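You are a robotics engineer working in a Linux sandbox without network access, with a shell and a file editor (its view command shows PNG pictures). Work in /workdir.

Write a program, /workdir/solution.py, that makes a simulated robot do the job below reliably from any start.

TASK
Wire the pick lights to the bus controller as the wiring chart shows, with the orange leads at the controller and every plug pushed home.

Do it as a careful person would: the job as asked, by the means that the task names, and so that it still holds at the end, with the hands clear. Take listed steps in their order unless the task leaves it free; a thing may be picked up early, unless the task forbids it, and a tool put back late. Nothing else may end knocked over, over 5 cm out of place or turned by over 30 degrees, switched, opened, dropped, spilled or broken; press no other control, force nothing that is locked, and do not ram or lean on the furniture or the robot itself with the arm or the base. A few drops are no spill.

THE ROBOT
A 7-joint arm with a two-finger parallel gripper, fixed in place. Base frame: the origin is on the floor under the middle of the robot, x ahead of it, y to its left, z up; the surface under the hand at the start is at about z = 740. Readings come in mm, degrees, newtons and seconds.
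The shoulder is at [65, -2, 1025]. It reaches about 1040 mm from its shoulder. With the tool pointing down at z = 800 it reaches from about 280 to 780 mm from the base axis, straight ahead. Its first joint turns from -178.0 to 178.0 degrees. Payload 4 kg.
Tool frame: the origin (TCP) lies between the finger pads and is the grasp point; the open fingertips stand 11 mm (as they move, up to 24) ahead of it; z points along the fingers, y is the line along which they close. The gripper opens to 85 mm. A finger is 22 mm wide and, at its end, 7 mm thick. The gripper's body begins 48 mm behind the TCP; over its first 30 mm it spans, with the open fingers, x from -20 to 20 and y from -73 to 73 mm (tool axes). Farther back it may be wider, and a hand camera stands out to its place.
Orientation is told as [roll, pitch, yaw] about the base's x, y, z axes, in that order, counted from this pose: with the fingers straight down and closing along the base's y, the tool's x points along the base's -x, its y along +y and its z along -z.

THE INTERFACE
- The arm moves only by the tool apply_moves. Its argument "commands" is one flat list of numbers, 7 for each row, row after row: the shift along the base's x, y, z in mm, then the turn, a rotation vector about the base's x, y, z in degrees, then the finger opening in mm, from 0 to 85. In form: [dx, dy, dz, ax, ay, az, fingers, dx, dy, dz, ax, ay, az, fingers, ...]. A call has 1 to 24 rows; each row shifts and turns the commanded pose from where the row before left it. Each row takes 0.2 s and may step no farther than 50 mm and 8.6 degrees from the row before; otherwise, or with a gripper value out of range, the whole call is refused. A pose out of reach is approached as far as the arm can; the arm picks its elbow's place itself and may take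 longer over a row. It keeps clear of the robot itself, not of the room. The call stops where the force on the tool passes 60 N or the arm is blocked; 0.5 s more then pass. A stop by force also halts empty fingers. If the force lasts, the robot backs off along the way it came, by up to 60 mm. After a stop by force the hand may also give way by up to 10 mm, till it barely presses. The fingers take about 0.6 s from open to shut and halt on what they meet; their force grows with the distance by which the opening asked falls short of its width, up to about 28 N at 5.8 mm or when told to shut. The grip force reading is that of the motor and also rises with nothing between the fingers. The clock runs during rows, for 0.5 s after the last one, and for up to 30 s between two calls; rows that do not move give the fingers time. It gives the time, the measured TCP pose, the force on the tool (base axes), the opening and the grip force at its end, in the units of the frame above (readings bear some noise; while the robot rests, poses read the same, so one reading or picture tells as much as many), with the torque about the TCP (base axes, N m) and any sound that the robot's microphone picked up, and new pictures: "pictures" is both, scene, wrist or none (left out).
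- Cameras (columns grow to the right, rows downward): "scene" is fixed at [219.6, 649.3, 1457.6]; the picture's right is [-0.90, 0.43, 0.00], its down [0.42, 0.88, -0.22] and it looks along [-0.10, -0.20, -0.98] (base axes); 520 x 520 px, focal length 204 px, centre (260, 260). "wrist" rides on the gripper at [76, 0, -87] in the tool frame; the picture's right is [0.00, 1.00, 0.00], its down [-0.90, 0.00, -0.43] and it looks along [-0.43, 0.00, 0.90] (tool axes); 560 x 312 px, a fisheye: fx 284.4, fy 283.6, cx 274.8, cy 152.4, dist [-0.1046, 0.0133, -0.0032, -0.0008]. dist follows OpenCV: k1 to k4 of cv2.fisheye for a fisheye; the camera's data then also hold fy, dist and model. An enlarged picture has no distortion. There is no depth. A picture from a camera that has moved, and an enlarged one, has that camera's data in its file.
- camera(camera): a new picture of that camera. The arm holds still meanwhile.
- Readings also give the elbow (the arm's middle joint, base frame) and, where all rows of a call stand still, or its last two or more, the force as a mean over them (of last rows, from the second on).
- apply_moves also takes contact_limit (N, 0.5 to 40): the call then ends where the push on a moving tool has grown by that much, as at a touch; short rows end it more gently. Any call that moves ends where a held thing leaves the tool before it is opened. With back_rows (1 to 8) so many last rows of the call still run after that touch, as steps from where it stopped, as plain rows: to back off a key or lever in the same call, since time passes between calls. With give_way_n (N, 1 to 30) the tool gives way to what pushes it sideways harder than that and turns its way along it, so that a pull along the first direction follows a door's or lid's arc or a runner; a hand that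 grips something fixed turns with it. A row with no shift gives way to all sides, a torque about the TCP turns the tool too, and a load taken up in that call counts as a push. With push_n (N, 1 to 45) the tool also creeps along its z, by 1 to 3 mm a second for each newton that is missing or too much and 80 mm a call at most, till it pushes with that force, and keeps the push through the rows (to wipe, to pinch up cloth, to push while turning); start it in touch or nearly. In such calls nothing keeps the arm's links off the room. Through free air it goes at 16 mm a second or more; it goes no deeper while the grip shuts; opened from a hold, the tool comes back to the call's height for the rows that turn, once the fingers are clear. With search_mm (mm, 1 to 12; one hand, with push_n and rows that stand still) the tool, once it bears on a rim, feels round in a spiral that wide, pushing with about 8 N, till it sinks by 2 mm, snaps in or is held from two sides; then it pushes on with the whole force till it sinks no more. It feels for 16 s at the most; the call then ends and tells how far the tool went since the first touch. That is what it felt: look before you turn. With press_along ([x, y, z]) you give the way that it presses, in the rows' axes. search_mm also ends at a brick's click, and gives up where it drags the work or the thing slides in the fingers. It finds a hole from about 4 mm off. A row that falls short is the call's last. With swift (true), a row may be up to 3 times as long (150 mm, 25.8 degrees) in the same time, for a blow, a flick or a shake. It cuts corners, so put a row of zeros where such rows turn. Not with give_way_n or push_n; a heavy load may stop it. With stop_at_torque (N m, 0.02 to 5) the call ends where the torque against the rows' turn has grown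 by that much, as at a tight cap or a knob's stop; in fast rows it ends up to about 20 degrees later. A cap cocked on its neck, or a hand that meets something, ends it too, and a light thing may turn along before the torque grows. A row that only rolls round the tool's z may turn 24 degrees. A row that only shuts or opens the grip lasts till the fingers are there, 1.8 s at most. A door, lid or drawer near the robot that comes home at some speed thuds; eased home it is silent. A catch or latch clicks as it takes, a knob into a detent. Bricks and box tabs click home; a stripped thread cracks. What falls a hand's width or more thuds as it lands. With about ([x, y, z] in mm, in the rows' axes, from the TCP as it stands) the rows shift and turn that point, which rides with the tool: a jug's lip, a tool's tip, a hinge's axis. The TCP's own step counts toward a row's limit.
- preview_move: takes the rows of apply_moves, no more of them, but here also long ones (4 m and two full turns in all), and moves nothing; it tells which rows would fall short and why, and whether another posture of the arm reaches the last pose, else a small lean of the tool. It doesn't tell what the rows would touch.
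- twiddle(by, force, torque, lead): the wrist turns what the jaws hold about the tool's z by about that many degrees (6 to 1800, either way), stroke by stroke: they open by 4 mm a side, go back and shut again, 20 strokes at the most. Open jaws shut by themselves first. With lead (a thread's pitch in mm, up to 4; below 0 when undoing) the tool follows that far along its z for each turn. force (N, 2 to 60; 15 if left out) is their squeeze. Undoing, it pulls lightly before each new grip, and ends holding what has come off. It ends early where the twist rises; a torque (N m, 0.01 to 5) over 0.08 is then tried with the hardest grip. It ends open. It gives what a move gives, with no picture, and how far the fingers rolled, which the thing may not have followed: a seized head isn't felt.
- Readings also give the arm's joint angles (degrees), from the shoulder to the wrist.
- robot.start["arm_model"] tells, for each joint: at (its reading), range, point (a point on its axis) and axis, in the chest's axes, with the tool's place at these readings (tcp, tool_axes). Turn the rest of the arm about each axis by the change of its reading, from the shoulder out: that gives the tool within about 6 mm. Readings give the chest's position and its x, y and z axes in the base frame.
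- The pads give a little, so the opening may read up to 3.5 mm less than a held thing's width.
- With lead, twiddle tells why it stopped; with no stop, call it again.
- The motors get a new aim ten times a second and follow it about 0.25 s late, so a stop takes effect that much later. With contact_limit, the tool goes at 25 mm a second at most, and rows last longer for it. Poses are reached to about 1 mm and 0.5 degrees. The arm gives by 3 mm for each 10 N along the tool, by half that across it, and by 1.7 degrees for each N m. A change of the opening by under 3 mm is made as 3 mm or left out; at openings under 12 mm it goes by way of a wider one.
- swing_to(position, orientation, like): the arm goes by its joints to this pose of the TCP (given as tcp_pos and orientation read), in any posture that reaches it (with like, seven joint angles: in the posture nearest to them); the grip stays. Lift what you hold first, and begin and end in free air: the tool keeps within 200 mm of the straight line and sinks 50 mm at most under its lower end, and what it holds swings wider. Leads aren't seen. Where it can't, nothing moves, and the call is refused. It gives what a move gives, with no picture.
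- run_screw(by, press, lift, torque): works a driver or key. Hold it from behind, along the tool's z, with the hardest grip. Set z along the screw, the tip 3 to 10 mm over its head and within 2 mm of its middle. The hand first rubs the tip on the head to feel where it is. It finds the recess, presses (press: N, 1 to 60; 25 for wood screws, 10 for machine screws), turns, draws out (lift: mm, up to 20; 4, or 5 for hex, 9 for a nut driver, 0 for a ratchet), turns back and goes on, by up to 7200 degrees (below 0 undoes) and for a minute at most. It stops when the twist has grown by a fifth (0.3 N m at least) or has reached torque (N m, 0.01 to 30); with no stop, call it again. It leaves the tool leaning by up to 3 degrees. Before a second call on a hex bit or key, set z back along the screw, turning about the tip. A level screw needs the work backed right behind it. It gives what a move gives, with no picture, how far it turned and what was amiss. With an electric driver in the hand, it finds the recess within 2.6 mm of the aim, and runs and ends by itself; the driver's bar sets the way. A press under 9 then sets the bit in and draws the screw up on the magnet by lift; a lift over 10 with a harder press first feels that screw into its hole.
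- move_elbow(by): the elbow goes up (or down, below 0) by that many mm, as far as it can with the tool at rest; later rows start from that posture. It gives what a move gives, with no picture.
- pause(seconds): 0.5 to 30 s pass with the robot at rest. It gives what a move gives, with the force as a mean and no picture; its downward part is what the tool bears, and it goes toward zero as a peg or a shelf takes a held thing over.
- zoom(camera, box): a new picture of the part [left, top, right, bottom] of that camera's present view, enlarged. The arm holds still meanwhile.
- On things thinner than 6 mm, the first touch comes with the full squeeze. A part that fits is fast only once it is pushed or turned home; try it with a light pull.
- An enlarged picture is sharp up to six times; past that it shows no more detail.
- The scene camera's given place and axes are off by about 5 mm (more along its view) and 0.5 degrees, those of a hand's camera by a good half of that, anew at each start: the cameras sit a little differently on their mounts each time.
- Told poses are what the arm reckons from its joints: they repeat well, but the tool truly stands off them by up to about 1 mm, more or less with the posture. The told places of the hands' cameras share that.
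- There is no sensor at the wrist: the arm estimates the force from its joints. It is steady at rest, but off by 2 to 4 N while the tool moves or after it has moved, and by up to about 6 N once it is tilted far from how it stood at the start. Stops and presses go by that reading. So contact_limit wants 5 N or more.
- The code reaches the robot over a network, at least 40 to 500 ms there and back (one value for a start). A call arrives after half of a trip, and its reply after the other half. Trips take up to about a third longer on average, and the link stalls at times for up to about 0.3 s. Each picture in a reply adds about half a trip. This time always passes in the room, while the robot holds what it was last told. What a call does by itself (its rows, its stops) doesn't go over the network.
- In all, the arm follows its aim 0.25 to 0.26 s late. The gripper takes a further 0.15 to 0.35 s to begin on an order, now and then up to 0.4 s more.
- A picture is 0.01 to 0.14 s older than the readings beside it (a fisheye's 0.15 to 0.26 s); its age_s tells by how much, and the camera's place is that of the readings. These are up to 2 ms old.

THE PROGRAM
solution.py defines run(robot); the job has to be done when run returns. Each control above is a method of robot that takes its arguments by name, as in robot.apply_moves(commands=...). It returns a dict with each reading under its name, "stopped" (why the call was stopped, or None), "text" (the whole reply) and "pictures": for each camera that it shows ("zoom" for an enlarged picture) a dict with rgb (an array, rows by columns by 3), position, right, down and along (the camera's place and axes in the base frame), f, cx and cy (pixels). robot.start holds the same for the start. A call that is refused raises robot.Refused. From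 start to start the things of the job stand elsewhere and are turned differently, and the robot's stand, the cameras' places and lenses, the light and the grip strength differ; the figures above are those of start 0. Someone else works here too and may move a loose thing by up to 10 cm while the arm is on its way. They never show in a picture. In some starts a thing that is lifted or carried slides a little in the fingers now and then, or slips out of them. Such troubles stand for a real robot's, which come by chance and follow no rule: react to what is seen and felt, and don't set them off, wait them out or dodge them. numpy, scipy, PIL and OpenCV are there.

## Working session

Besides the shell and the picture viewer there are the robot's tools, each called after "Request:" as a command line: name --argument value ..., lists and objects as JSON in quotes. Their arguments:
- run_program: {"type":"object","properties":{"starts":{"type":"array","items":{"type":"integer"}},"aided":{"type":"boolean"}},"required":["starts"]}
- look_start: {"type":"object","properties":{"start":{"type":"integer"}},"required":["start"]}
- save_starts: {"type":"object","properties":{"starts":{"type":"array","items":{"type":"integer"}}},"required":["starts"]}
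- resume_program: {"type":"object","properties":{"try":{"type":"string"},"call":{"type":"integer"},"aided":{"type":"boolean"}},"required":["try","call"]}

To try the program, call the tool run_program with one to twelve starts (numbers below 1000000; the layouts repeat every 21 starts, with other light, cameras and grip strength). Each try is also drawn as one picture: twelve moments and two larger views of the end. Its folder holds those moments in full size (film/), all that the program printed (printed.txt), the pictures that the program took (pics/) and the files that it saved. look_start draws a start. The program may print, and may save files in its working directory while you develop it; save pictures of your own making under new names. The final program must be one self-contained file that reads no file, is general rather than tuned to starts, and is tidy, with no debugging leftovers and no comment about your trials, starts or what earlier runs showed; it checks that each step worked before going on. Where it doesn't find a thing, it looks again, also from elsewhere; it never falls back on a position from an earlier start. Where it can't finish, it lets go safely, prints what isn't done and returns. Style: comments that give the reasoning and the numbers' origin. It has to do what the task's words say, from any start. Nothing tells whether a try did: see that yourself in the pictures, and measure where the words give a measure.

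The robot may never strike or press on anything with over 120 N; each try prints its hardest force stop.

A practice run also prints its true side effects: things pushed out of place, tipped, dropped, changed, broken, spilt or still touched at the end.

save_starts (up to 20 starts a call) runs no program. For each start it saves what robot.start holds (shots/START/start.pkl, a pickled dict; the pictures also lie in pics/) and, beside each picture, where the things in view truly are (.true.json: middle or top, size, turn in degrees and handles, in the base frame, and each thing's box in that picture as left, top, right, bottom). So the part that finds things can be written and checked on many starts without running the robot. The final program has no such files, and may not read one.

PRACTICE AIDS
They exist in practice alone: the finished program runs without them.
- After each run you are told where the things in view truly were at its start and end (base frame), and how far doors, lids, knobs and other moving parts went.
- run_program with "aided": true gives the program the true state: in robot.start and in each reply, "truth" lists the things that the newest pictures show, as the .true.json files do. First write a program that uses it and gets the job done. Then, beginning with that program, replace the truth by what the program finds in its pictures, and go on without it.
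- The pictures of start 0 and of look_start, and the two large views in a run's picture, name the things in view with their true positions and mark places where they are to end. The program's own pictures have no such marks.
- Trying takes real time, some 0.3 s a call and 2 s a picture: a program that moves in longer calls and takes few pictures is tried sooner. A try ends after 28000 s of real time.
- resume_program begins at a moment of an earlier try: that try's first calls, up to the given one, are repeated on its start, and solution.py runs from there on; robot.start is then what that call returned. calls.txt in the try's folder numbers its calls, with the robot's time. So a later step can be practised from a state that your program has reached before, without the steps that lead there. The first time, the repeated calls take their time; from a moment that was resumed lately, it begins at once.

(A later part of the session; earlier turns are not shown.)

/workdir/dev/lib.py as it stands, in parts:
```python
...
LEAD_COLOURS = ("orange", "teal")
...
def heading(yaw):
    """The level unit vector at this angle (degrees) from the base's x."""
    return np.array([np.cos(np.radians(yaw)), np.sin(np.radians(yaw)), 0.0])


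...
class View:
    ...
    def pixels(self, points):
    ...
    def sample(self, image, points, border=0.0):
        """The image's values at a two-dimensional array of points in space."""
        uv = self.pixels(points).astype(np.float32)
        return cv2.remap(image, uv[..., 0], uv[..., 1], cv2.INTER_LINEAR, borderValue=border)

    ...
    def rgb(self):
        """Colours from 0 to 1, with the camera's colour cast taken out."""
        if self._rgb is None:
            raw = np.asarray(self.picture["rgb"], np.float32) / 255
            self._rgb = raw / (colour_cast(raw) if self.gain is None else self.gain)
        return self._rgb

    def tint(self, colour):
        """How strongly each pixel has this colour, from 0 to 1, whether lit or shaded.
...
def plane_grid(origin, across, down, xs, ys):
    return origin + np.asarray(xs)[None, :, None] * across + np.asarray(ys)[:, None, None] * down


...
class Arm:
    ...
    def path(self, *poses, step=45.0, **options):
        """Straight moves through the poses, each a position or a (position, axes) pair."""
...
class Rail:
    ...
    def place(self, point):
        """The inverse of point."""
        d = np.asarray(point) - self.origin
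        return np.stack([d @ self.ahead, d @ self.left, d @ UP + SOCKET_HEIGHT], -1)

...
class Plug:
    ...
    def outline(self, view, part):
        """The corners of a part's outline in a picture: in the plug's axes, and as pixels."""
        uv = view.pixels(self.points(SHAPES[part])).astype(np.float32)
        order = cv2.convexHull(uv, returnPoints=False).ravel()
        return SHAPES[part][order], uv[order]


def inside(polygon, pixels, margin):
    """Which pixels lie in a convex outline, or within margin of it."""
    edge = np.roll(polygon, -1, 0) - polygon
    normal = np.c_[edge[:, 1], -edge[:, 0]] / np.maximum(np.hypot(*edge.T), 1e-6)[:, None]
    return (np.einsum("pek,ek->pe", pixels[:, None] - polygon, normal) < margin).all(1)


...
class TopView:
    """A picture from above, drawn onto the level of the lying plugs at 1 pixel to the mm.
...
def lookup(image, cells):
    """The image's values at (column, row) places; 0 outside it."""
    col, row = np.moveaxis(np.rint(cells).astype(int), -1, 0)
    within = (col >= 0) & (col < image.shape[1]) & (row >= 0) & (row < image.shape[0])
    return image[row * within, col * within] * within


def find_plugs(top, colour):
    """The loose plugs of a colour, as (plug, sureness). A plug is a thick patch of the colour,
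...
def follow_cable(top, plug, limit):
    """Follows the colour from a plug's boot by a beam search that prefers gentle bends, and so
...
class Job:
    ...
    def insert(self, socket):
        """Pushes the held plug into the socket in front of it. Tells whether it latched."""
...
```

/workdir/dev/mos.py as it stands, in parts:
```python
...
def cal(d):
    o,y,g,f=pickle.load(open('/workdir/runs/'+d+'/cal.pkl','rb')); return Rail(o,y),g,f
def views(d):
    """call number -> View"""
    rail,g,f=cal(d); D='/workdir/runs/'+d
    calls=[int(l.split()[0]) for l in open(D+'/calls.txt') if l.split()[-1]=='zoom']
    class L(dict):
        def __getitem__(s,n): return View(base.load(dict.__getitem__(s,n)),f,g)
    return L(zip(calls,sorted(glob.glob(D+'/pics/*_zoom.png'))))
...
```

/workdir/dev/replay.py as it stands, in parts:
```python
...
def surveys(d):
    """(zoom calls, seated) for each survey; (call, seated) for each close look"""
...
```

```bash
cd /workdir && for s in 0 8 13 19; do echo "== $s"; W=170 dev/lg 013_start$s 1 400 | grep -v -e ^find_plugs -e ^locate | awk '!seen[$0]++' | head -42; done; ls runs/013_start18
```

```text
== 0
measure_rail [377.  548.2 776. ] 45.0 [ 0.8 -0.1  3.6  0.   0.  -0. ] [0.5s]
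survey (-120,206,8|-6) (-64,275,8|-36) (-128,140,8|-6) (-25,329,8|-36) (-140,-293,8|-3) (-128,-241,8|-2) (-144,-359,8|-3) (-126,-174,8|-2) (-58,37,8|-17) (-156,-42,8|-18)
rank_pairings   (-120,206,8|-6)-(-128,140,8|-6) (-64,275,8|-36)-(-25,329,8|-36) margin 75.6 
rank_pairings   (-140,-293,8|-3)-(-144,-359,8|-3) (-128,-241,8|-2)-(-126,-174,8|-2) (-58,37,8|-17)-(-37,101,8|-17) (-156,-42,8|-18)-(-176,-104,8|-18) margin 74.5 [0.6s]
next_step ==== (-37,101,8|-17) -> 2 [1.0s]
find_again (-38,99,8|-17) strays 0 
survey (-120,205,8|-6) (-128,140,8|-6) (-64,275,8|-36) (-25,328,8|-36) (-140,-294,8|-3) (-144,-360,8|-3) (-128,-241,8|-2) (-56,39,8|-27) (-126,-175,8|-2) (-157,-40,8|-20)
rank_pairings   (-120,205,8|-6)-(-128,140,8|-6) (-64,275,8|-36)-(-25,328,8|-36) margin 92.7 
rank_pairings   (-15,173,36|0)-(-56,39,8|-27) (-140,-294,8|-3)-(-144,-360,8|-3) (-128,-241,8|-2)-(-126,-175,8|-2) (-157,-40,8|-20)-(-176,-104,8|-17) margin 73.5 [0.6s]
next_step ==== (-56,39,8|-27) -> 7 [0.9s]
find_again (-57,38,8|-27) strays 0 
survey (-121,206,8|-6) (-65,276,8|-36) (-128,141,8|-6) (-25,329,8|-36) (-140,-294,8|-3) (-128,-242,8|-2) (-144,-360,8|-3) (-126,-175,8|-2) (-156,-40,8|-20) (-176,-104,8|-
rank_pairings   (-121,206,8|-6)-(-128,141,8|-6) (-65,276,8|-36)-(-25,329,8|-36) margin 93.5 
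rank_pairings   (-140,-294,8|-3)-(-144,-360,8|-3) (-128,-242,8|-2)-(-126,-175,8|-2) (-156,-40,8|-20)-(-176,-104,8|-17) margin 92.2 
next_step ==== (-176,-104,8|-17) -> 8 [0.7s]
find_again (-176,-104,8|-18) strays 0 
survey (-120,206,8|-6) (-64,276,8|-36) (-128,140,8|-6) (-25,328,8|-36) (-128,-241,8|-2) (-140,-293,8|-3) (-144,-360,8|-3) (-126,-175,8|-2) (-114,-23,8|28) 
rank_pairings   (-120,206,8|-6)-(-128,140,8|-6) (-64,276,8|-36)-(-25,328,8|-36) margin 94.1 
rank_pairings   (-16,-127,36|0)-(-114,-23,8|28) (-128,-241,8|-2)-(-126,-175,8|-2) (-140,-293,8|-3)-(-144,-360,8|-3) margin 75.1 
next_step ==== (-114,-23,8|28) -> 5 [0.7s]
find_again (-114,-23,8|27) strays 58 
plan_shift (-114,-23,8|27) body=False [[-150.0, -42.0, 24.0], [-203.0, -71.0, 28.0]] 
survey (-120,206,8|-6) (-128,140,8|-6) (-65,276,8|-36) (-25,329,8|-36) (-139,-293,8|-3) (-128,-241,8|-2) (-144,-360,8|-3) (-125,-175,8|-2) (-188,-21,8|79) 
rank_pairings   (-120,206,8|-6)-(-128,140,8|-6) (-65,276,8|-36)-(-25,329,8|-36) margin 94.8 
rank_pairings   (-16,-127,36|0)-(-188,-21,8|79) (-139,-293,8|-3)-(-144,-360,8|-3) (-128,-241,8|-2)-(-125,-175,8|-2) margin 43.3 
next_step ==== (-188,-21,8|79) -> 5 [0.7s]
find_again (-187,-24,8|78) strays 0 
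survey (-120,206,8|-6) (-128,140,8|-6) (-65,276,8|-36) (-25,329,8|-36) (-128,-241,8|-2) (-140,-293,8|-3) (-144,-360,8|-3) (-126,-174,8|-2) 
rank_pairings   (-120,206,8|-6)-(-128,140,8|-6) (-65,276,8|-36)-(-25,329,8|-36) margin 94.6 
rank_pairings   (-128,-241,8|-2)-(-126,-174,8|-2) (-140,-293,8|-3)-(-144,-360,8|-3) margin 92.9 
next_step ==== (-120,206,8|-6) -> 1 [0.5s]
find_again (-120,205,8|-6) strays 0 
survey (-64,275,8|-36) (-25,328,8|-36) (-108,124,8|-38) (-128,-241,8|-2) (-140,-294,8|-3) (-144,-360,8|-3) (-126,-175,8|-2) 
rank_pairings   (-15,227,36|0)-(-108,124,8|-38) (-64,275,8|-36)-(-25,328,8|-36) margin 74.7 
rank_pairings   (-128,-241,8|-2)-(-126,-175,8|-2) (-140,-294,8|-3)-(-144,-360,8|-3) margin 92.4 
next_step ==== (-108,124,8|-38) -> 4 
MISHAP in find_again the plug is no longer where it was seen
survey (-65,276,8|-36) (-26,329,8|-36) (-109,125,8|-40) (-128,-241,8|-2) (-140,-293,8|-3) (-144,-359,8|-3) (-126,-174,8|-2) 
rank_pairings   (-15,227,36|0)-(-109,125,8|-40) (-65,276,8|-36)-(-26,329,8|-36) margin 83.1 
rank_pairings   (-128,-241,8|-2)-(-126,-174,8|-2) (-140,-293,8|-3)-(-144,-359,8|-3) margin 92.1 
next_step ==== (-109,125,8|-40) -> 4 [0.5s]
survey (-65,275,8|-36) (-25,328,8|-36) (-108,124,8|-38) (-128,-241,8|-2) (-140,-294,8|-3) (-144,-360,8|-3) (-125,-175,8|-2) 
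== 8
measure_rail [484.1 512.7 776.2] 45.1 [ 1.   0.9 -1.4 -0.1  0.1 -0.1] 
survey (-103,252,8|27) (-73,194,8|26) (-5,381,8|-18) (15,443,8|-18) (-142,-341,8|25) (-92,-61,8|5) (-98,-182,8|24) (-71,-242,8|24) (-87,-127,8|5) (-67,27,8|0) (-67,94,8|0
rank_pairings   (-103,252,8|27)-(-73,194,8|26) (-5,381,8|-18)-(15,443,8|-18) margin 75.0 
rank_pairings   (-142,-341,8|25)-(-171,-281,8|25) (-92,-61,8|5)-(-87,-127,8|5) (-98,-182,8|24)-(-71,-242,8|24) (-67,27,8|0)-(-67,94,8|0) margin 63.6 [0.6s]
next_step ==== (-67,94,8|0) -> 2 [0.9s]
find_again (-67,93,8|0) strays 0 
survey (-73,193,8|26) (-103,252,8|27) (-4,380,8|-18) (15,442,8|-17) (-92,-61,8|5) (-70,-242,8|24) (-97,-182,8|24) (-86,-127,8|5) (-142,-341,8|25) (-63,32,8|-30) (-170,-28
rank_pairings   (-73,193,8|26)-(-103,252,8|27) (-4,380,8|-18)-(15,442,8|-17) margin 92.6 
rank_pairings   (-16,173,36|0)-(-63,32,8|-30) (-92,-61,8|5)-(-86,-127,8|5) (-70,-242,8|24)-(-97,-182,8|24) (-142,-341,8|25)-(-170,-281,8|25) margin 74.3 [0.6s]
next_step ==== (-63,32,8|-30) -> 7 [0.8s]
find_again (-63,30,8|-30) strays 0 
survey (-103,253,8|27) (-73,194,8|26) (-5,381,8|-18) (15,443,8|-18) (-98,-181,8|24) (-70,-242,8|24) (-87,-127,8|5) (-142,-340,8|25) (-93,-61,8|5) (-171,-280,8|25) 
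rank_pairings   (-103,253,8|27)-(-73,194,8|26) (-5,381,8|-18)-(15,443,8|-18) margin 94.6 
rank_pairings   (-98,-181,8|24)-(-70,-242,8|24) (-87,-127,8|5)-(-93,-61,8|5) (-142,-340,8|25)-(-171,-280,8|25) margin 83.3 
next_step ==== (-73,194,8|26) -> 4 [0.7s]
find_again (-72,194,8|27) strays 0 
survey (-99,249,8|46) (-4,380,8|-18) (15,443,8|-18) (-70,-242,8|24) (-97,-182,8|24) (-86,-127,8|5) (-142,-340,8|25) (-92,-61,8|5) (-170,-280,8|25) 
rank_pairings   (-16,72,36|0)-(-99,249,8|46) (-4,380,8|-18)-(15,443,8|-18) margin 75.2 
rank_pairings   (-70,-242,8|24)-(-97,-182,8|24) (-86,-127,8|5)-(-92,-61,8|5) (-142,-340,8|25)-(-170,-280,8|25) margin 83.8 
next_step ==== (-99,249,8|46) -> 1 [0.6s]
find_again (-99,249,8|46) strays 0 
survey (-4,380,8|-18) (15,443,8|-18) (-87,-127,8|5) (-70,-242,8|24) (-97,-182,8|24) (-92,-61,8|5) (-142,-341,8|25) (-170,-281,8|25) 
rank_pairings   (-4,380,8|-18)-(15,443,8|-18) margin 99.0 
rank_pairings   (-87,-127,8|5)-(-92,-61,8|5) (-70,-242,8|24)-(-97,-182,8|24) (-142,-341,8|25)-(-170,-281,8|25) margin 84.3 
next_step ==== (-87,-127,8|5) -> 8 [0.5s]
find_again (-86,-127,8|5) strays 0 
survey (-4,381,8|-18) (15,443,8|-18) (-98,-181,8|24) (-71,-242,8|24) (-142,-340,8|25) (-69,-42,8|22) (-171,-280,8|25) 
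rank_pairings   (-4,381,8|-18)-(15,443,8|-18) margin 99.0 
rank_pairings   (-15,-127,36|0)-(-69,-42,8|22) (-98,-181,8|24)-(-71,-242,8|24) (-142,-340,8|25)-(-171,-280,8|25) margin 73.5 
next_step ==== (-69,-42,8|22) -> 5 [0.5s]
find_again (-68,-42,8|22) strays 82 
plan_shift (-68,-42,8|22) body=False [[-128.0, -66.0, 24.0], [-243.0, -70.0, 28.0]] 
survey (-4,380,8|-18) (15,443,8|-18) (-97,-182,8|24) (-69,-242,8|24) (-142,-341,8|25) (-170,-281,8|25) (-207,-18,8|62) 
rank_pairings   (-15,-127,36|0)-(-207,-18,8|62) (-97,-182,8|24)-(-69,-242,8|24) (-142,-341,8|25)-(-170,-281,8|25) margin 64.6 
next_step ==== (-207,-18,8|62) -> 5 [0.5s]
MISHAP in find_again the plug is no longer where it was seen
survey (-4,380,8|-18) (16,443,8|-18) (-98,-181,8|24) (-70,-242,8|24) (-142,-340,8|25) (-170,-280,8|25) (-208,-17,8|62) 
rank_pairings   (-4,380,8|-18)-(16,443,8|-18) margin 99.0 
rank_pairings   (-15,-127,36|0)-(-208,-17,8|62) (-98,-181,8|24)-(-70,-242,8|24) (-142,-340,8|25)-(-170,-280,8|25) margin 73.5 
next_step ==== (-208,-17,8|62) -> 5 
survey (-4,381,8|-18) (15,444,8|-18) (-70,-241,8|24) (-98,-181,8|24) (-142,-340,8|26) (-170,-280,8|25) (-208,-18,8|62) 
rank_pairings   (-4,381,8|-18)-(15,444,8|-18) margin 99.0 
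== 13
measure_rail [655.5 119.1 775.9] -0.0 [ 0.6  2.4  3.  -0.2 -0.  -0.2] [0.5s]
survey (-90,316,8|27) (-114,189,8|-32) (-153,135,8|-34) (-124,372,8|28) (-59,49,8|-31) (-102,-303,8|-11) (-115,-368,8|-11) (-181,-192,8|10) (-25,106,8|-31) (-181,74,8|-3)
rank_pairings   (-90,316,8|27)-(-124,372,8|28) (-114,189,8|-32)-(-153,135,8|-34) margin 19.9 
rank_pairings   (-59,49,8|-31)-(-25,106,8|-31) (-102,-303,8|-11)-(-115,-368,8|-11) (-181,-192,8|10)-(-189,-127,8|8) (-181,74,8|-3)-(-186,8,8|-3) margin 71.1 [0.6s]
next_step ==== (-25,106,8|-31) -> 2 [0.9s]
find_again (-26,106,8|-30) strays 0 
survey (-91,315,8|27) (-114,189,8|-32) (-163,124,8|-43) (-124,372,8|28) (-102,-303,8|-11) (-62,52,8|-29) (-181,-192,8|10) (-115,-368,8|-11) (-181,73,8|-3) (-187,7,8|-3) (
rank_pairings   (-91,315,8|27)-(-124,372,8|28) (-114,189,8|-32)-(-163,124,8|-43) margin 25.9 
rank_pairings   (-16,173,36|0)-(-62,52,8|-29) (-102,-303,8|-11)-(-115,-368,8|-11) (-181,-192,8|10)-(-189,-127,8|8) (-181,73,8|-3)-(-187,7,8|-3) margin 68.6 [0.6s]
next_step ==== (-62,52,8|-29) -> 7 [0.9s]
find_again (-63,52,8|-29) strays 0 
survey (-98,188,8|-2) (-90,315,8|27) (-115,65,8|-23) (-124,372,8|28) (-102,-303,8|-11) (-181,-192,8|9) (-116,-368,8|-11) (-181,74,8|-1) (-186,8,8|-3) (-189,-127,8|8) 
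rank_pairings   (-98,188,8|-2)-(-115,65,8|-23) (-90,315,8|27)-(-124,372,8|28) margin 72.8 
rank_pairings   (-102,-303,8|-11)-(-116,-368,8|-11) (-181,-192,8|9)-(-189,-127,8|8) (-181,74,8|-1)-(-186,8,8|-3) margin 88.6 
next_step ==== (-181,-192,8|9) -> 11 [0.7s]
find_again (-180,-193,8|7) strays 0 
MISHAP in carry the plug slipped out of the fingers
survey (-98,188,8|-3) (-116,65,8|-23) (-90,315,8|27) (-124,372,8|28) (-102,-303,8|-11) (-115,-368,8|-11) (-186,7,8|-3) (-187,-204,8|4) (-181,74,8|-1) (-189,-127,8|8) 
rank_pairings   (-98,188,8|-3)-(-116,65,8|-23) (-90,315,8|27)-(-124,372,8|28) margin 83.1 
rank_pairings   (-102,-303,8|-11)-(-115,-368,8|-11) (-186,7,8|-3)-(-181,74,8|-1) (-187,-204,8|4)-(-189,-127,8|8) margin 74.4 
next_step ==== (-187,-204,8|4) -> 11 [0.8s]
find_again (-186,-204,8|2) strays 0 
survey (-97,189,8|-3) (-90,316,8|27) (-115,66,8|-23) (-124,373,8|28) (-115,-368,8|-11) (-102,-303,8|-11) (-181,74,8|-1) (-186,8,8|-3) (-170,-120,8|70) 
rank_pairings   (-97,189,8|-3)-(-115,66,8|-23) (-90,316,8|27)-(-124,373,8|28) margin 83.7 
rank_pairings   (-16,-273,36|0)-(-170,-120,8|70) (-115,-368,8|-11)-(-102,-303,8|-11) (-181,74,8|-1)-(-186,8,8|-3) margin 33.6 
next_step ==== (-170,-120,8|70) -> 6 [0.7s]
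find_again (-170,-120,8|70) strays 0 
survey (-98,189,8|-3) (-91,316,8|28) (-116,66,8|-23) (-125,372,8|28) (-102,-303,8|-11) (-116,-368,8|-11) (-181,74,8|-1) (-187,8,8|-3) 
rank_pairings   (-98,189,8|-3)-(-116,66,8|-23) (-91,316,8|28)-(-125,372,8|28) margin 82.9 
rank_pairings   (-102,-303,8|-11)-(-116,-368,8|-11) (-181,74,8|-1)-(-187,8,8|-3) margin 91.9 
next_step ==== (-102,-303,8|-11) -> 9 [0.5s]
find_again (-102,-302,8|-11) strays 0 
survey (-97,188,8|-3) (-90,315,8|27) (-115,65,8|-22) (-123,372,8|28) (-108,-359,8|-54) (-180,74,8|-2) (-186,8,8|-3) 
rank_pairings   (-97,188,8|-3)-(-115,65,8|-22) (-90,315,8|27)-(-123,372,8|28) margin 83.3 
rank_pairings   (-15,-173,36|0)-(-108,-359,8|-54) (-180,74,8|-2)-(-186,8,8|-3) margin 72.9 
next_step ==== (-108,-359,8|-54) -> 10 
find_again (-108,-358,8|-54) strays 0 
survey (-98,189,8|-3) (-90,316,8|27) (-116,66,8|-23) (-124,372,8|28) (-181,74,8|-1) (-186,8,8|-3) 
rank_pairings   (-98,189,8|-3)-(-116,66,8|-23) (-90,316,8|27)-(-124,372,8|28) margin 83.6 
rank_pairings   (-181,74,8|-1)-(-186,8,8|-3) margin 99.0 
next_step ==== (-90,316,8|27) -> 3 
find_again (-91,316,8|27) strays 0 
== 19
measure_rail [414.2 512.1 776.2] 45.0 [ 0.6 -0.3  3.1  0.   0.1 -0.1] [0.5s]
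survey MISSING (-75,135,8|17) (-38,70,8|13) (-11,369,8|-15) (5,433,8|162) (-123,12,8|-7) (-116,72,8|-9) (-50,-286,8|2) (-55,-104,8|-22) (-52,-219,8|2) (-30,-43,8|-22) (-1
survey (-74,136,8|17) (-38,70,8|13) (-12,369,8|-15) (4,433,8|-16) (-117,72,8|-10) (-52,-219,8|1) (-123,12,8|-7) (-54,-103,8|-21) (-50,-286,8|1) (-196,-345,8|24) (-29,-42,
rank_pairings   (-74,136,8|17)-(-38,70,8|13) (-12,369,8|-15)-(4,433,8|-16) margin 67.1 
rank_pairings   (-117,72,8|-10)-(-123,12,8|-7) (-52,-219,8|1)-(-50,-286,8|1) (-54,-103,8|-21)-(-29,-42,8|-21) (-196,-345,8|24)-(-221,-284,8|23) margin 27.5 [0.5s]
next_step ==== (-74,136,8|17) -> 0 [0.9s]
find_again (-74,136,8|17) strays 0 
survey MISSING (-12,370,8|-15) (-46,77,8|-24) (4,433,8|-16) (-124,12,8|-7) (-49,-285,8|2) (-52,-219,8|2) (-116,135,8|7) (-55,-104,8|-21) (-30,-43,8|-22) 
survey (-46,78,8|-25) (-11,370,8|-15) (5,434,8|-15) (-123,12,8|-7) (-115,135,8|7) (-54,-103,8|-21) (-52,-220,8|1) (-50,-286,8|2) (-196,-345,8|24) (-29,-42,8|-21) (-221,-2
rank_pairings   (-16,273,36|0)-(-46,78,8|-25) (-11,370,8|-15)-(5,434,8|-15) margin 47.3 
rank_pairings   (-123,12,8|-7)-(-115,135,8|7) (-54,-103,8|-21)-(-29,-42,8|-21) (-52,-220,8|1)-(-50,-286,8|2) (-196,-345,8|24)-(-221,-284,8|23) margin 65.6 [0.7s]
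next_step ==== (-46,78,8|-25) -> 3 [0.9s]
find_again (-46,78,8|-24) strays 0 
survey MISSING (-11,370,8|-15) (5,434,8|-15) (-124,12,8|-7) (-51,-219,8|2) (-55,-104,8|-21) (-49,-285,8|2) (-30,-42,8|-22) (-115,137,8|8) 
survey MISSING (-12,370,8|-15) (4,433,8|-16) (-124,12,8|-7) (-49,-286,8|2) (-55,-104,8|-21) (-52,-219,8|2) (-30,-42,8|-22) (-115,137,8|8) (-196,-345,8|21) 
survey (-11,369,8|-15) (4,434,8|-15) (-124,12,8|-7) (-55,-104,8|-21) (-52,-220,8|2) (-50,-286,8|2) (-197,-346,8|24) (-30,-42,8|-21) (-115,137,8|7) (-221,-284,8|23) 
rank_pairings   (-11,369,8|-15)-(4,434,8|-15) margin 99.0 
rank_pairings   (-124,12,8|-7)-(-115,137,8|7) (-55,-104,8|-21)-(-30,-42,8|-21) (-52,-220,8|2)-(-50,-286,8|2) (-197,-346,8|24)-(-221,-284,8|23) margin 56.3 [0.5s]
next_step ==== (-55,-104,8|-21) -> 8 [0.7s]
find_again (-55,-103,8|-21) strays 0 
survey MISSING (-11,369,8|-15) (5,433,8|-16) (-123,12,8|-7) (-52,-219,8|2) (-49,-285,8|2) (-30,-47,8|0) (-115,137,8|8) 
survey (-11,369,8|-15) (5,433,8|-15) (-124,12,8|-8) (-52,-220,8|2) (-49,-285,8|2) (-30,-46,8|0) (-197,-346,8|23) (-115,137,8|7) (-221,-284,8|23) 
rank_pairings   (-11,369,8|-15)-(5,433,8|-15) margin 99.0 
rank_pairings   (-15,-126,36|0)-(-30,-46,8|0) (-124,12,8|-8)-(-115,137,8|7) (-52,-220,8|2)-(-49,-285,8|2) (-197,-346,8|23)-(-221,-284,8|23) margin 66.3 [0.8s]
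next_step ==== (-30,-46,8|0) -> 5 [0.8s]
find_again (-30,-46,8|0) strays 0 
survey MISSING (-12,370,8|-15) (4,433,8|-16) (-49,-285,8|2) (-52,-219,8|2) (-123,12,8|-7) (-115,137,8|8) 
survey MISSING (-10,370,8|-15) (6,434,8|-16) (-49,-285,8|2) (-52,-219,8|2) (-123,12,8|-7) (-115,137,8|8) 
survey (-12,368,8|-15) (4,433,8|-16) (-52,-220,8|2) (-124,12,8|-8) (-50,-286,8|2) (-197,-345,8|24) (-116,137,8|8) (-221,-284,8|23) 
rank_pairings   (-12,368,8|-15)-(4,433,8|-16) margin 99.0 
rank_pairings   (-52,-220,8|2)-(-50,-286,8|2) (-124,12,8|-8)-(-116,137,8|8) (-197,-345,8|24)-(-221,-284,8|23) margin 56.7 
next_step ==== (-50,-286,8|2) -> 11 [0.5s]
find_again (-49,-286,8|2) strays 0 
survey MISSING (-11,369,8|-15) (5,433,8|-15) (-51,-219,8|1) (-123,12,8|-7) (-115,137,8|8) (-196,-345,8|22) 
survey (-13,369,8|-15) (4,432,8|-15) (-51,-220,8|1) (-123,12,8|-8) (-196,-346,8|24) (-115,137,8|7) (-221,-284,8|23) 
rank_pairings   (-13,369,8|-15)-(4,432,8|-15) margin 99.0 
rank_pairings   (-15,-272,36|0)-(-51,-220,8|1) (-123,12,8|-8)-(-115,137,8|7) (-196,-346,8|24)-(-221,-284,8|23) margin 47.6 [0.5s]
next_step ==== (-51,-220,8|1) -> 6 [0.6s]
find_again (-51,-219,8|1) strays 0 
survey MISSING (-11,370,8|-15) (5,433,8|-16) (-123,11,8|-7) (-115,137,8|8) (-196,-345,8|22) 
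survey MISSING (-11,369,8|-15) (5,433,8|-16) (-124,12,8|-7) (-115,137,8|8) 
survey (-12,369,8|-15) (6,434,8|-15) (-124,12,8|-7) (-196,-345,8|23) (-115,137,8|7) (-221,-284,8|23) 
cal.pkl
calls.txt
dev.txt
film
film.png
pics
printed.txt
solution.py
```

View /workdir/start0/pics/000_wrist.png

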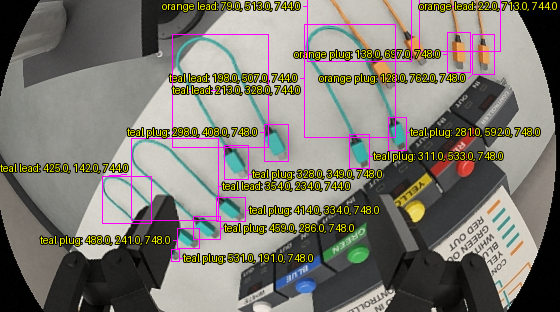

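```bash
cd /workdir && dev/ev 013_start8 'survey|find_again' 100 | cut -c1-60 | sed -n '1,3p;15,19p'; python3 - <<'E'
import sys; sys.path.insert(0,'dev')
from replay import *
for d in ['013_start0','013_start8','013_start13','013_start17','013_start18','013_start19']:
    rail,g,f=cal(d); V=views(d); S,C=surveys(d); last=None
    out=[]
    for n,seated in C[:16]:
        v=V[n]; top=TopView(v,rail,seated); m=rail.place(top.middle); e=rail.place(v.origin)
        F=[p for c in LEAD_COLOURS for p,s in find_plugs(top,c)]
        out.append('%d:%d'%(n,len(F)))
    print(d,v.rgb.shape,*out)
E
```

```text
#30 survey (-103,252,8|27) (-73,194,8|26) (-5,381,8|-18) (15
#32 find_again (-67,93,8|0) strays 0 
#53 survey (-73,193,8|26) (-103,252,8|27) (-4,380,8|-18) (15
#166 survey (-4,380,8|-18) (16,443,8|-18) (-98,-181,8|24) (-
#168 MISHAP in find_again the plug is no longer where it was
#174 survey (-4,381,8|-18) (15,444,8|-18) (-70,-241,8|24) (-
#176 find_again (-207,-17,8|61) strays 0 
#190 survey MISSING (-4,380,8|-18) (15,443,8|-18) (-97,-182,
013_start0 (560, 560, 3) 34:3 57:3 80:4 102:1 118:3 141:4 163:1 171:2 179:2 193:1 207:2 215:2 223:2 231:2 245:2 253:1
013_start8 (560, 560, 3) 32:3 55:2 77:2 99:3 121:4 143:1 160:2 168:2 176:2
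013_start13 (560, 560, 3) 33:2 59:1 81:3 98:4 120:2 142:2 164:1 186:3 208:2 229:4 235:3 243:3 249:3 257:3 265:3 273:3
013_start17 (560, 560, 3) 33:2 56:1 78:4 101:1 123:5 145:1 172:3 194:2 222:2 244:1 265:2 281:2 300:1
013_start18 (560, 560, 3) 32:5 54:3 76:5 98:5 120:3 144:1 166:2 188:1 210:2 231:2 248:2 264:2 278:2 301:2 319:1
013_start19 (560, 560, 3) 40:4 68:4 102:4 130:2 164:2 192:1 226:2 248:1 271:2 293:1 313:2 319:2 325:2 331:2 337:2 343:2
```

```bash
cd /workdir && python3 dev/mos.py 0.7 3 013_start8:26,28,30,32,160,168
```

```text
(no output)
```

View /workdir/v/a.png

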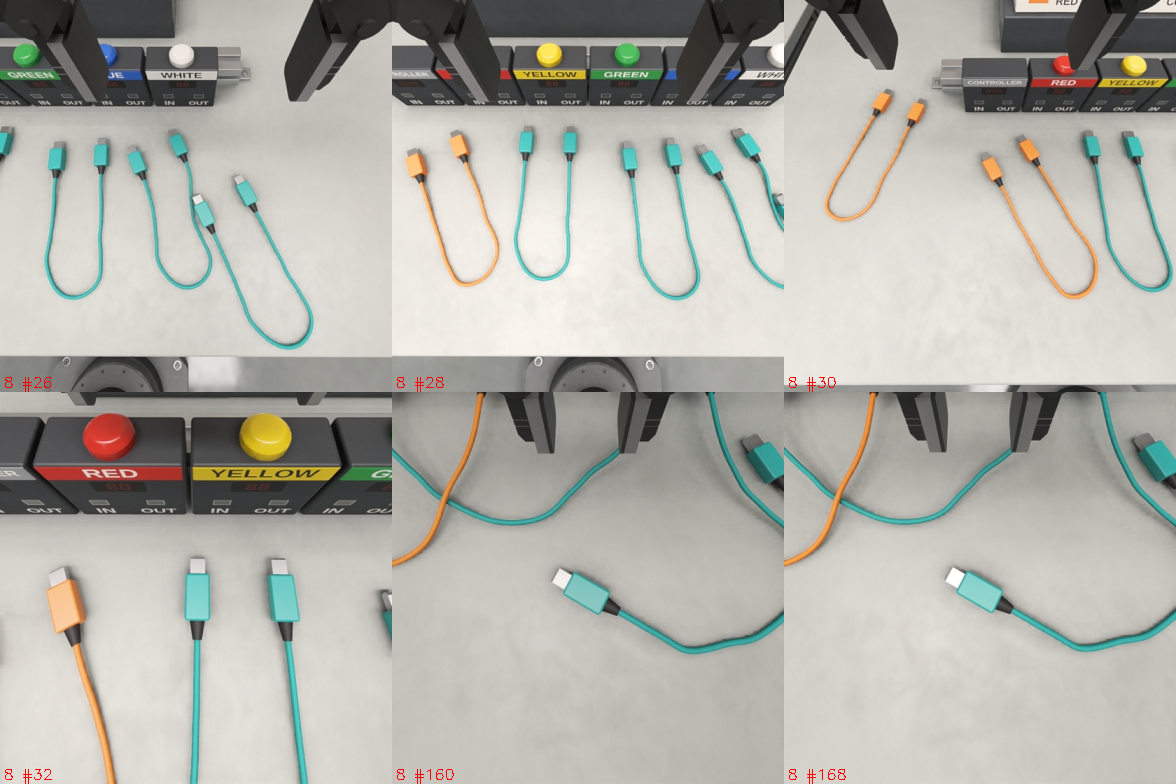

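```bash
cd /workdir && grep -B3 -A3 -m3 '^press True' runs/013_start8/dev.txt | cut -c1-75; grep -B7 -A12 -m2 '^press False' runs/013_start18/dev.txt runs/013_start17/dev.txt -h | cut -c1-70 | head -60
```

```text
   #43 t69 apply -38.4 172.0 57.7 F -1 -1 0 w 18.9 43.6 J 44 68 -58 65 -114
   #44 t71 apply -24.2 173.1 57.8 F -14 -4 2 w 18.9 43.8 J 46 69 -58 60 -11
   #45 t73 apply -21.1 173.0 57.5 F -20 -4 6 w 18.9 43.4 J 46 70 -58 59 -11
press True 
   #46 t74 apply -21.2 173.0 57.6 F -3 -0 2 w 27.6 0.0 J 46 69 -58 59 -115 
   #47 t76 apply -26.6 173.5 135.7 F 0 -0 -1 w 27.6 0.1 J 45 63 -61 57 -118
   #48 t78 apply -129.8 270.0 299.4 F 1 -1 0 w 27.6 0.0 J 61 53 -63 41 -128
--
measure_hold [-1.1  0.2 21.5] pitch -11.4 
   #66 t103 apply -37.1 -72.7 56.7 F -0 -1 0 w 19.2 43.7 J 19 60 -49 78 -12
   #67 t105 apply -20.1 -73.2 57.0 F -11 -2 3 w 19.2 43.4 J 21 62 -49 72 -1
press True 
   #68 t107 apply -19.9 -73.2 57.1 F -0 -1 1 w 27.6 0.0 J 21 62 -49 72 -126
   #69 t109 apply -30.1 -73.7 135.4 F -0 -2 0 w 27.6 0.0 J 19 55 -53 72 -13
   #70 t111 apply -131.9 -269.3 285.7 F -0 -1 -1 w 27.6 0.1 J 6 50 -56 47 -
--
measure_hold [-1.2  0.1 20.1] pitch -11.0 
   #88 t135 apply -36.4 73.7 55.1 F -0 -2 0 w 19.2 44.4 J 37 60 -45 73 -127
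   #89 t137 apply -20.9 73.1 56.4 F -14 -4 5 w 18.9 43.4 J 38 62 -45 68 -12
press True 
   #90 t139 apply -20.8 73.1 56.5 F -2 -2 0 w 27.6 0.0 J 38 62 -45 69 -128 
   #91 t140 apply -30.3 73.4 133.7 F 0 0 -1 w 27.6 0.0 J 36 55 -49 68 -131 
   #92 t143 apply -128.9 270.2 300.3 F 0 -1 -2 w 27.6 0.0 J 63 50 -50 41 -1
   #285 t454 apply -150.5 -127.2 90.5 F 1 2 -1 w 19.4 36.0 J 21 48 -41
   #286 t457 apply -68.7 -73.3 91.1 F 1 2 0 w 19.4 36.1 J 14 60 -61 81
   #287 t459 apply -44.3 -72.3 57.6 F 0 1 -0 w 19.4 35.7 J 17 64 -59 7
   #288 zoom
measure_hold [-0.5  0.  24.6] pitch -12.8 
   #289 t461 apply -37.6 -73.4 60.9 F 1 1 -1 w 19.4 35.5 J 16 63 -59 7
   #290 t463 apply -30.3 -72.8 60.3 F -29 1 10 w 19.4 36.0 J 18 65 -59
press False 
   #291 t464 apply -37.6 -74.0 60.5 F 1 2 -0 w 19.1 36.1 J 16 64 -59 7
   #292 zoom
measure_hold [-0.5  0.2 24.8] pitch -12.2 
   #293 t466 apply -38.3 -72.7 60.1 F 1 1 -1 w 19.1 35.7 J 16 64 -59 7
   #294 t468 apply -24.5 -72.4 59.8 F -17 -2 5 w 19.1 35.8 J 18 65 -59
   #295 t470 apply -20.4 -72.2 59.5 F -16 -1 4 w 19.1 35.7 J 18 65 -59
press True 
   #296 t471 apply -20.4 -72.2 59.6 F 1 -0 -0 w 28.1 0.1 J 18 65 -59 7
   #297 t473 apply -28.6 -70.7 135.3 F 1 1 -0 w 28.1 0.0 J 17 59 -62 7
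   #298 t475 apply -130.8 -269.6 287.0 F 0 1 -0 w 28.1 0.1 J 4 54 -67 
   #299 zoom
find_plugs   teal (-94,-332,8|-16)0.80 (-76,-268,8|-16)0.79 
--
   #342 t541 apply -51.9 -127.2 76.1 F 0 0 1 w 28.1 0.0 J 13 64 -59 71
   #343 t543 apply -48.8 -127.1 53.4 F 1 -1 0 w 28.1 0.1 J 13 66 -58 7
   #344 t545 apply -49.1 -126.3 53.6 F 0 1 0 w 10.8 35.8 J 13 66 -58 7
   #345 t546 apply -47.0 -126.7 52.8 F -17 1 4 w 10.4 36.0 J 14 67 -58
   #346 t548 apply -46.7 -126.7 52.8 F -26 1 6 w 10.8 36.2 J 15 67 -58
   #347 t549 apply -46.5 -126.8 52.7 F -31 2 8 w 10.8 35.1 J 15 67 -58
   #348 t550 apply -46.4 -127.0 52.6 F -32 3 9 w 10.8 35.5 J 15 67 -58
press False 
   #349 t551 apply -43.8 -127.5 50.1 F -31 1 5 w 28.8 0.4 J 16 68 -58 
   #350 t553 apply -30.2 -127.0 138.9 F 2 3 -0 w 27.7 0.0 J 16 61 -61 
   #351 t556 apply -66.9 200.4 148.6 F 2 1 0 w 27.7 0.1 J 50 62 -58 54
   #352 zoom
   #353 t558 apply -66.0 -0.6 149.9 F 1 1 -0 w 27.7 0.0 J 24 57 -61 70
   #354 zoom
   #355 t561 apply -66.8 -200.3 149.2 F 1 1 -1 w 27.7 0.0 J 5 59 -63 6
   #356 zoom
gaps {0: -0.9, 1: -0.5, 2: -0.6, 3: -0.8, 4: -0.3, 5: 0.4, 6: -0.3, 7:
--
   #153 t236 apply -144.6 68.0 89.9 F 0 1 -1 w 18.9 28.3 J -1 46 -51 1
   #154 t238 apply -69.6 -73.4 89.6 F 1 1 -1 w 19.2 28.7 J -16 65 -66 
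   #155 t240 apply -45.2 -72.9 56.4 F 2 0 1 w 19.2 29.0 J -12 69 -64 7
   #156 zoom
measure_hold [-1.9  0.1 22. ] pitch -11.2 
   #157 t242 apply -37.9 -74.5 57.7 F 1 1 0 w 19.2 29.0 J -11 69 -64 6
   #158 t245 apply -31.8 -75.7 56.1 F -28 5 6 w 18.9 28.6 J -8 71 -63 
press False 
   #159 t247 apply -38.3 -73.6 57.7 F 2 -2 -1 w 18.9 28.3 J -11 69 -63
   #160 zoom
measure_hold [-1.2 -0.2 21.7] pitch -8.1 
   #161 t248 apply -36.5 -72.4 57.1 F -0 1 -0 w 18.9 28.8 J -8 70 -63 
   #162 t251 apply -18.7 -73.5 57.1 F -8 1 2 w 18.9 28.7 J -5 71 -62 5
press True 
   #163 t252 apply -18.7 -73.5 57.1 F 1 0 0 w 28.0 0.1 J -5 71 -62 58 
   #164 t254 apply -24.3 -72.5 135.6 F 1 -0 1 w 28.0 0.1 J -6 65 -65 5
   #165 t256 apply -188.0 -217.8 307.1 F 1 0 -0 w 28.0 0.0 J -27 54 -7
   #166 zoom
find_plugs   teal (-163,-212,8|13)0.73 (-171,-191,8|-2)0.70 
   #167 t258 apply -132.0 0.8 286.2 F 1 -1 1 w 28.0 0.0 J -5 50 -68 58
```

```bash
cd /workdir && cat > dev/t3.py <<'E'
import sys; sys.path.insert(0,'dev')
from replay import *
def st(view, plug, rear, front, side, th):
    grid = plane_grid(plug.centre, heading(plug.yaw), heading(plug.yaw + 90), np.arange(rear, front + 1.0), np.arange(-side, side + 1.0))
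    ink = np.max([view.sample(view.tint(colour), grid) for colour in LEAD_COLOURS], 0) > th
    margin = 2 * view.focal[0] / np.linalg.norm(plug.centre - view.origin)
    return int((~inside(plug.outline(view, "body")[1], view.pixels(grid[ink]), margin)).sum())
for d in ['013_start0','013_start8','013_start13','013_start17','013_start18','013_start19']:
    rail,g,f=cal(d); V=views(d); S,C=surveys(d); out=[]; cab=[]
    for n,seated in C[:14]:
        v=V[n]; top=TopView(v,rail,seated)
        F=[p for c in LEAD_COLOURS for p,s in find_plugs(top,c)]
        p=min(F,key=lambda p:np.linalg.norm(p.centre-top.middle))
        r=[st(v,p,-23,19,17,t) for t in (0.3,0.5,0.7)]
        out.append('/'.join(map(str,r)) if any(r) else '0')
        *_,(_,paths,_,_)=follow_cable(top,p,100)
        cab.append('%s%.1f'%(p.colour[0],np.median(lookup(cv2.GaussianBlur(top.tints[p.colour],(0,0),1.2),paths[0]))))
    print(d,*out); print('    ',*cab)
E
python3 dev/t3.py
```

```text
013_start0 0 0 0 64/60/58 0 0 0 61/60/55 62/59/58 0 67/58/53 68/61/51 62/58/56 60/60/58
     t0.9 t0.9 t0.9 t0.9 t0.9 o0.9 o0.9 o0.9 o0.9 o0.9 o0.9 o0.9 o0.9 o0.9
013_start8 0 0 0 0 0 95/91/82 0 0 0
     t0.9 t0.9 o0.9 o0.9 t0.9 t0.9 t0.9 t0.9 t0.9
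013_start13 0 0 0 0 0 0 0 0 0 0 0 0 0 0
     t0.9 t0.9 t0.9 t0.9 t0.9 t0.9 t0.9 o0.9 o0.9 o0.9 t0.9 o0.9 t0.9 t0.9
013_start17 0 0 0 0 0 0 0 0 0 0 150/146/126 0 0
     t0.9 t0.9 t0.9 t0.9 t0.9 t0.9 o0.9 o0.9 o1.0 o0.9 t0.9 t0.9 t0.9
013_start18 0 0 0 0 0 0 0 0 0 100/92/82 98/91/83 97/90/82 122/104/89 0
     t0.9 t0.9 t0.9 t0.9 o0.9 o0.9 o0.9 o0.9 t0.9 t0.9 t0.9 t0.9 t0.9 t0.9
013_start19 0 0 0 0 0 0 0 0 0 0 146/140/129 146/140/131 145/136/130 144/135/128
     o0.9 o0.9 t0.9 t0.9 t0.9 t0.9 t0.9 t0.9 o0.9 o0.9 t0.9 t0.8 t0.8 t0.8
```

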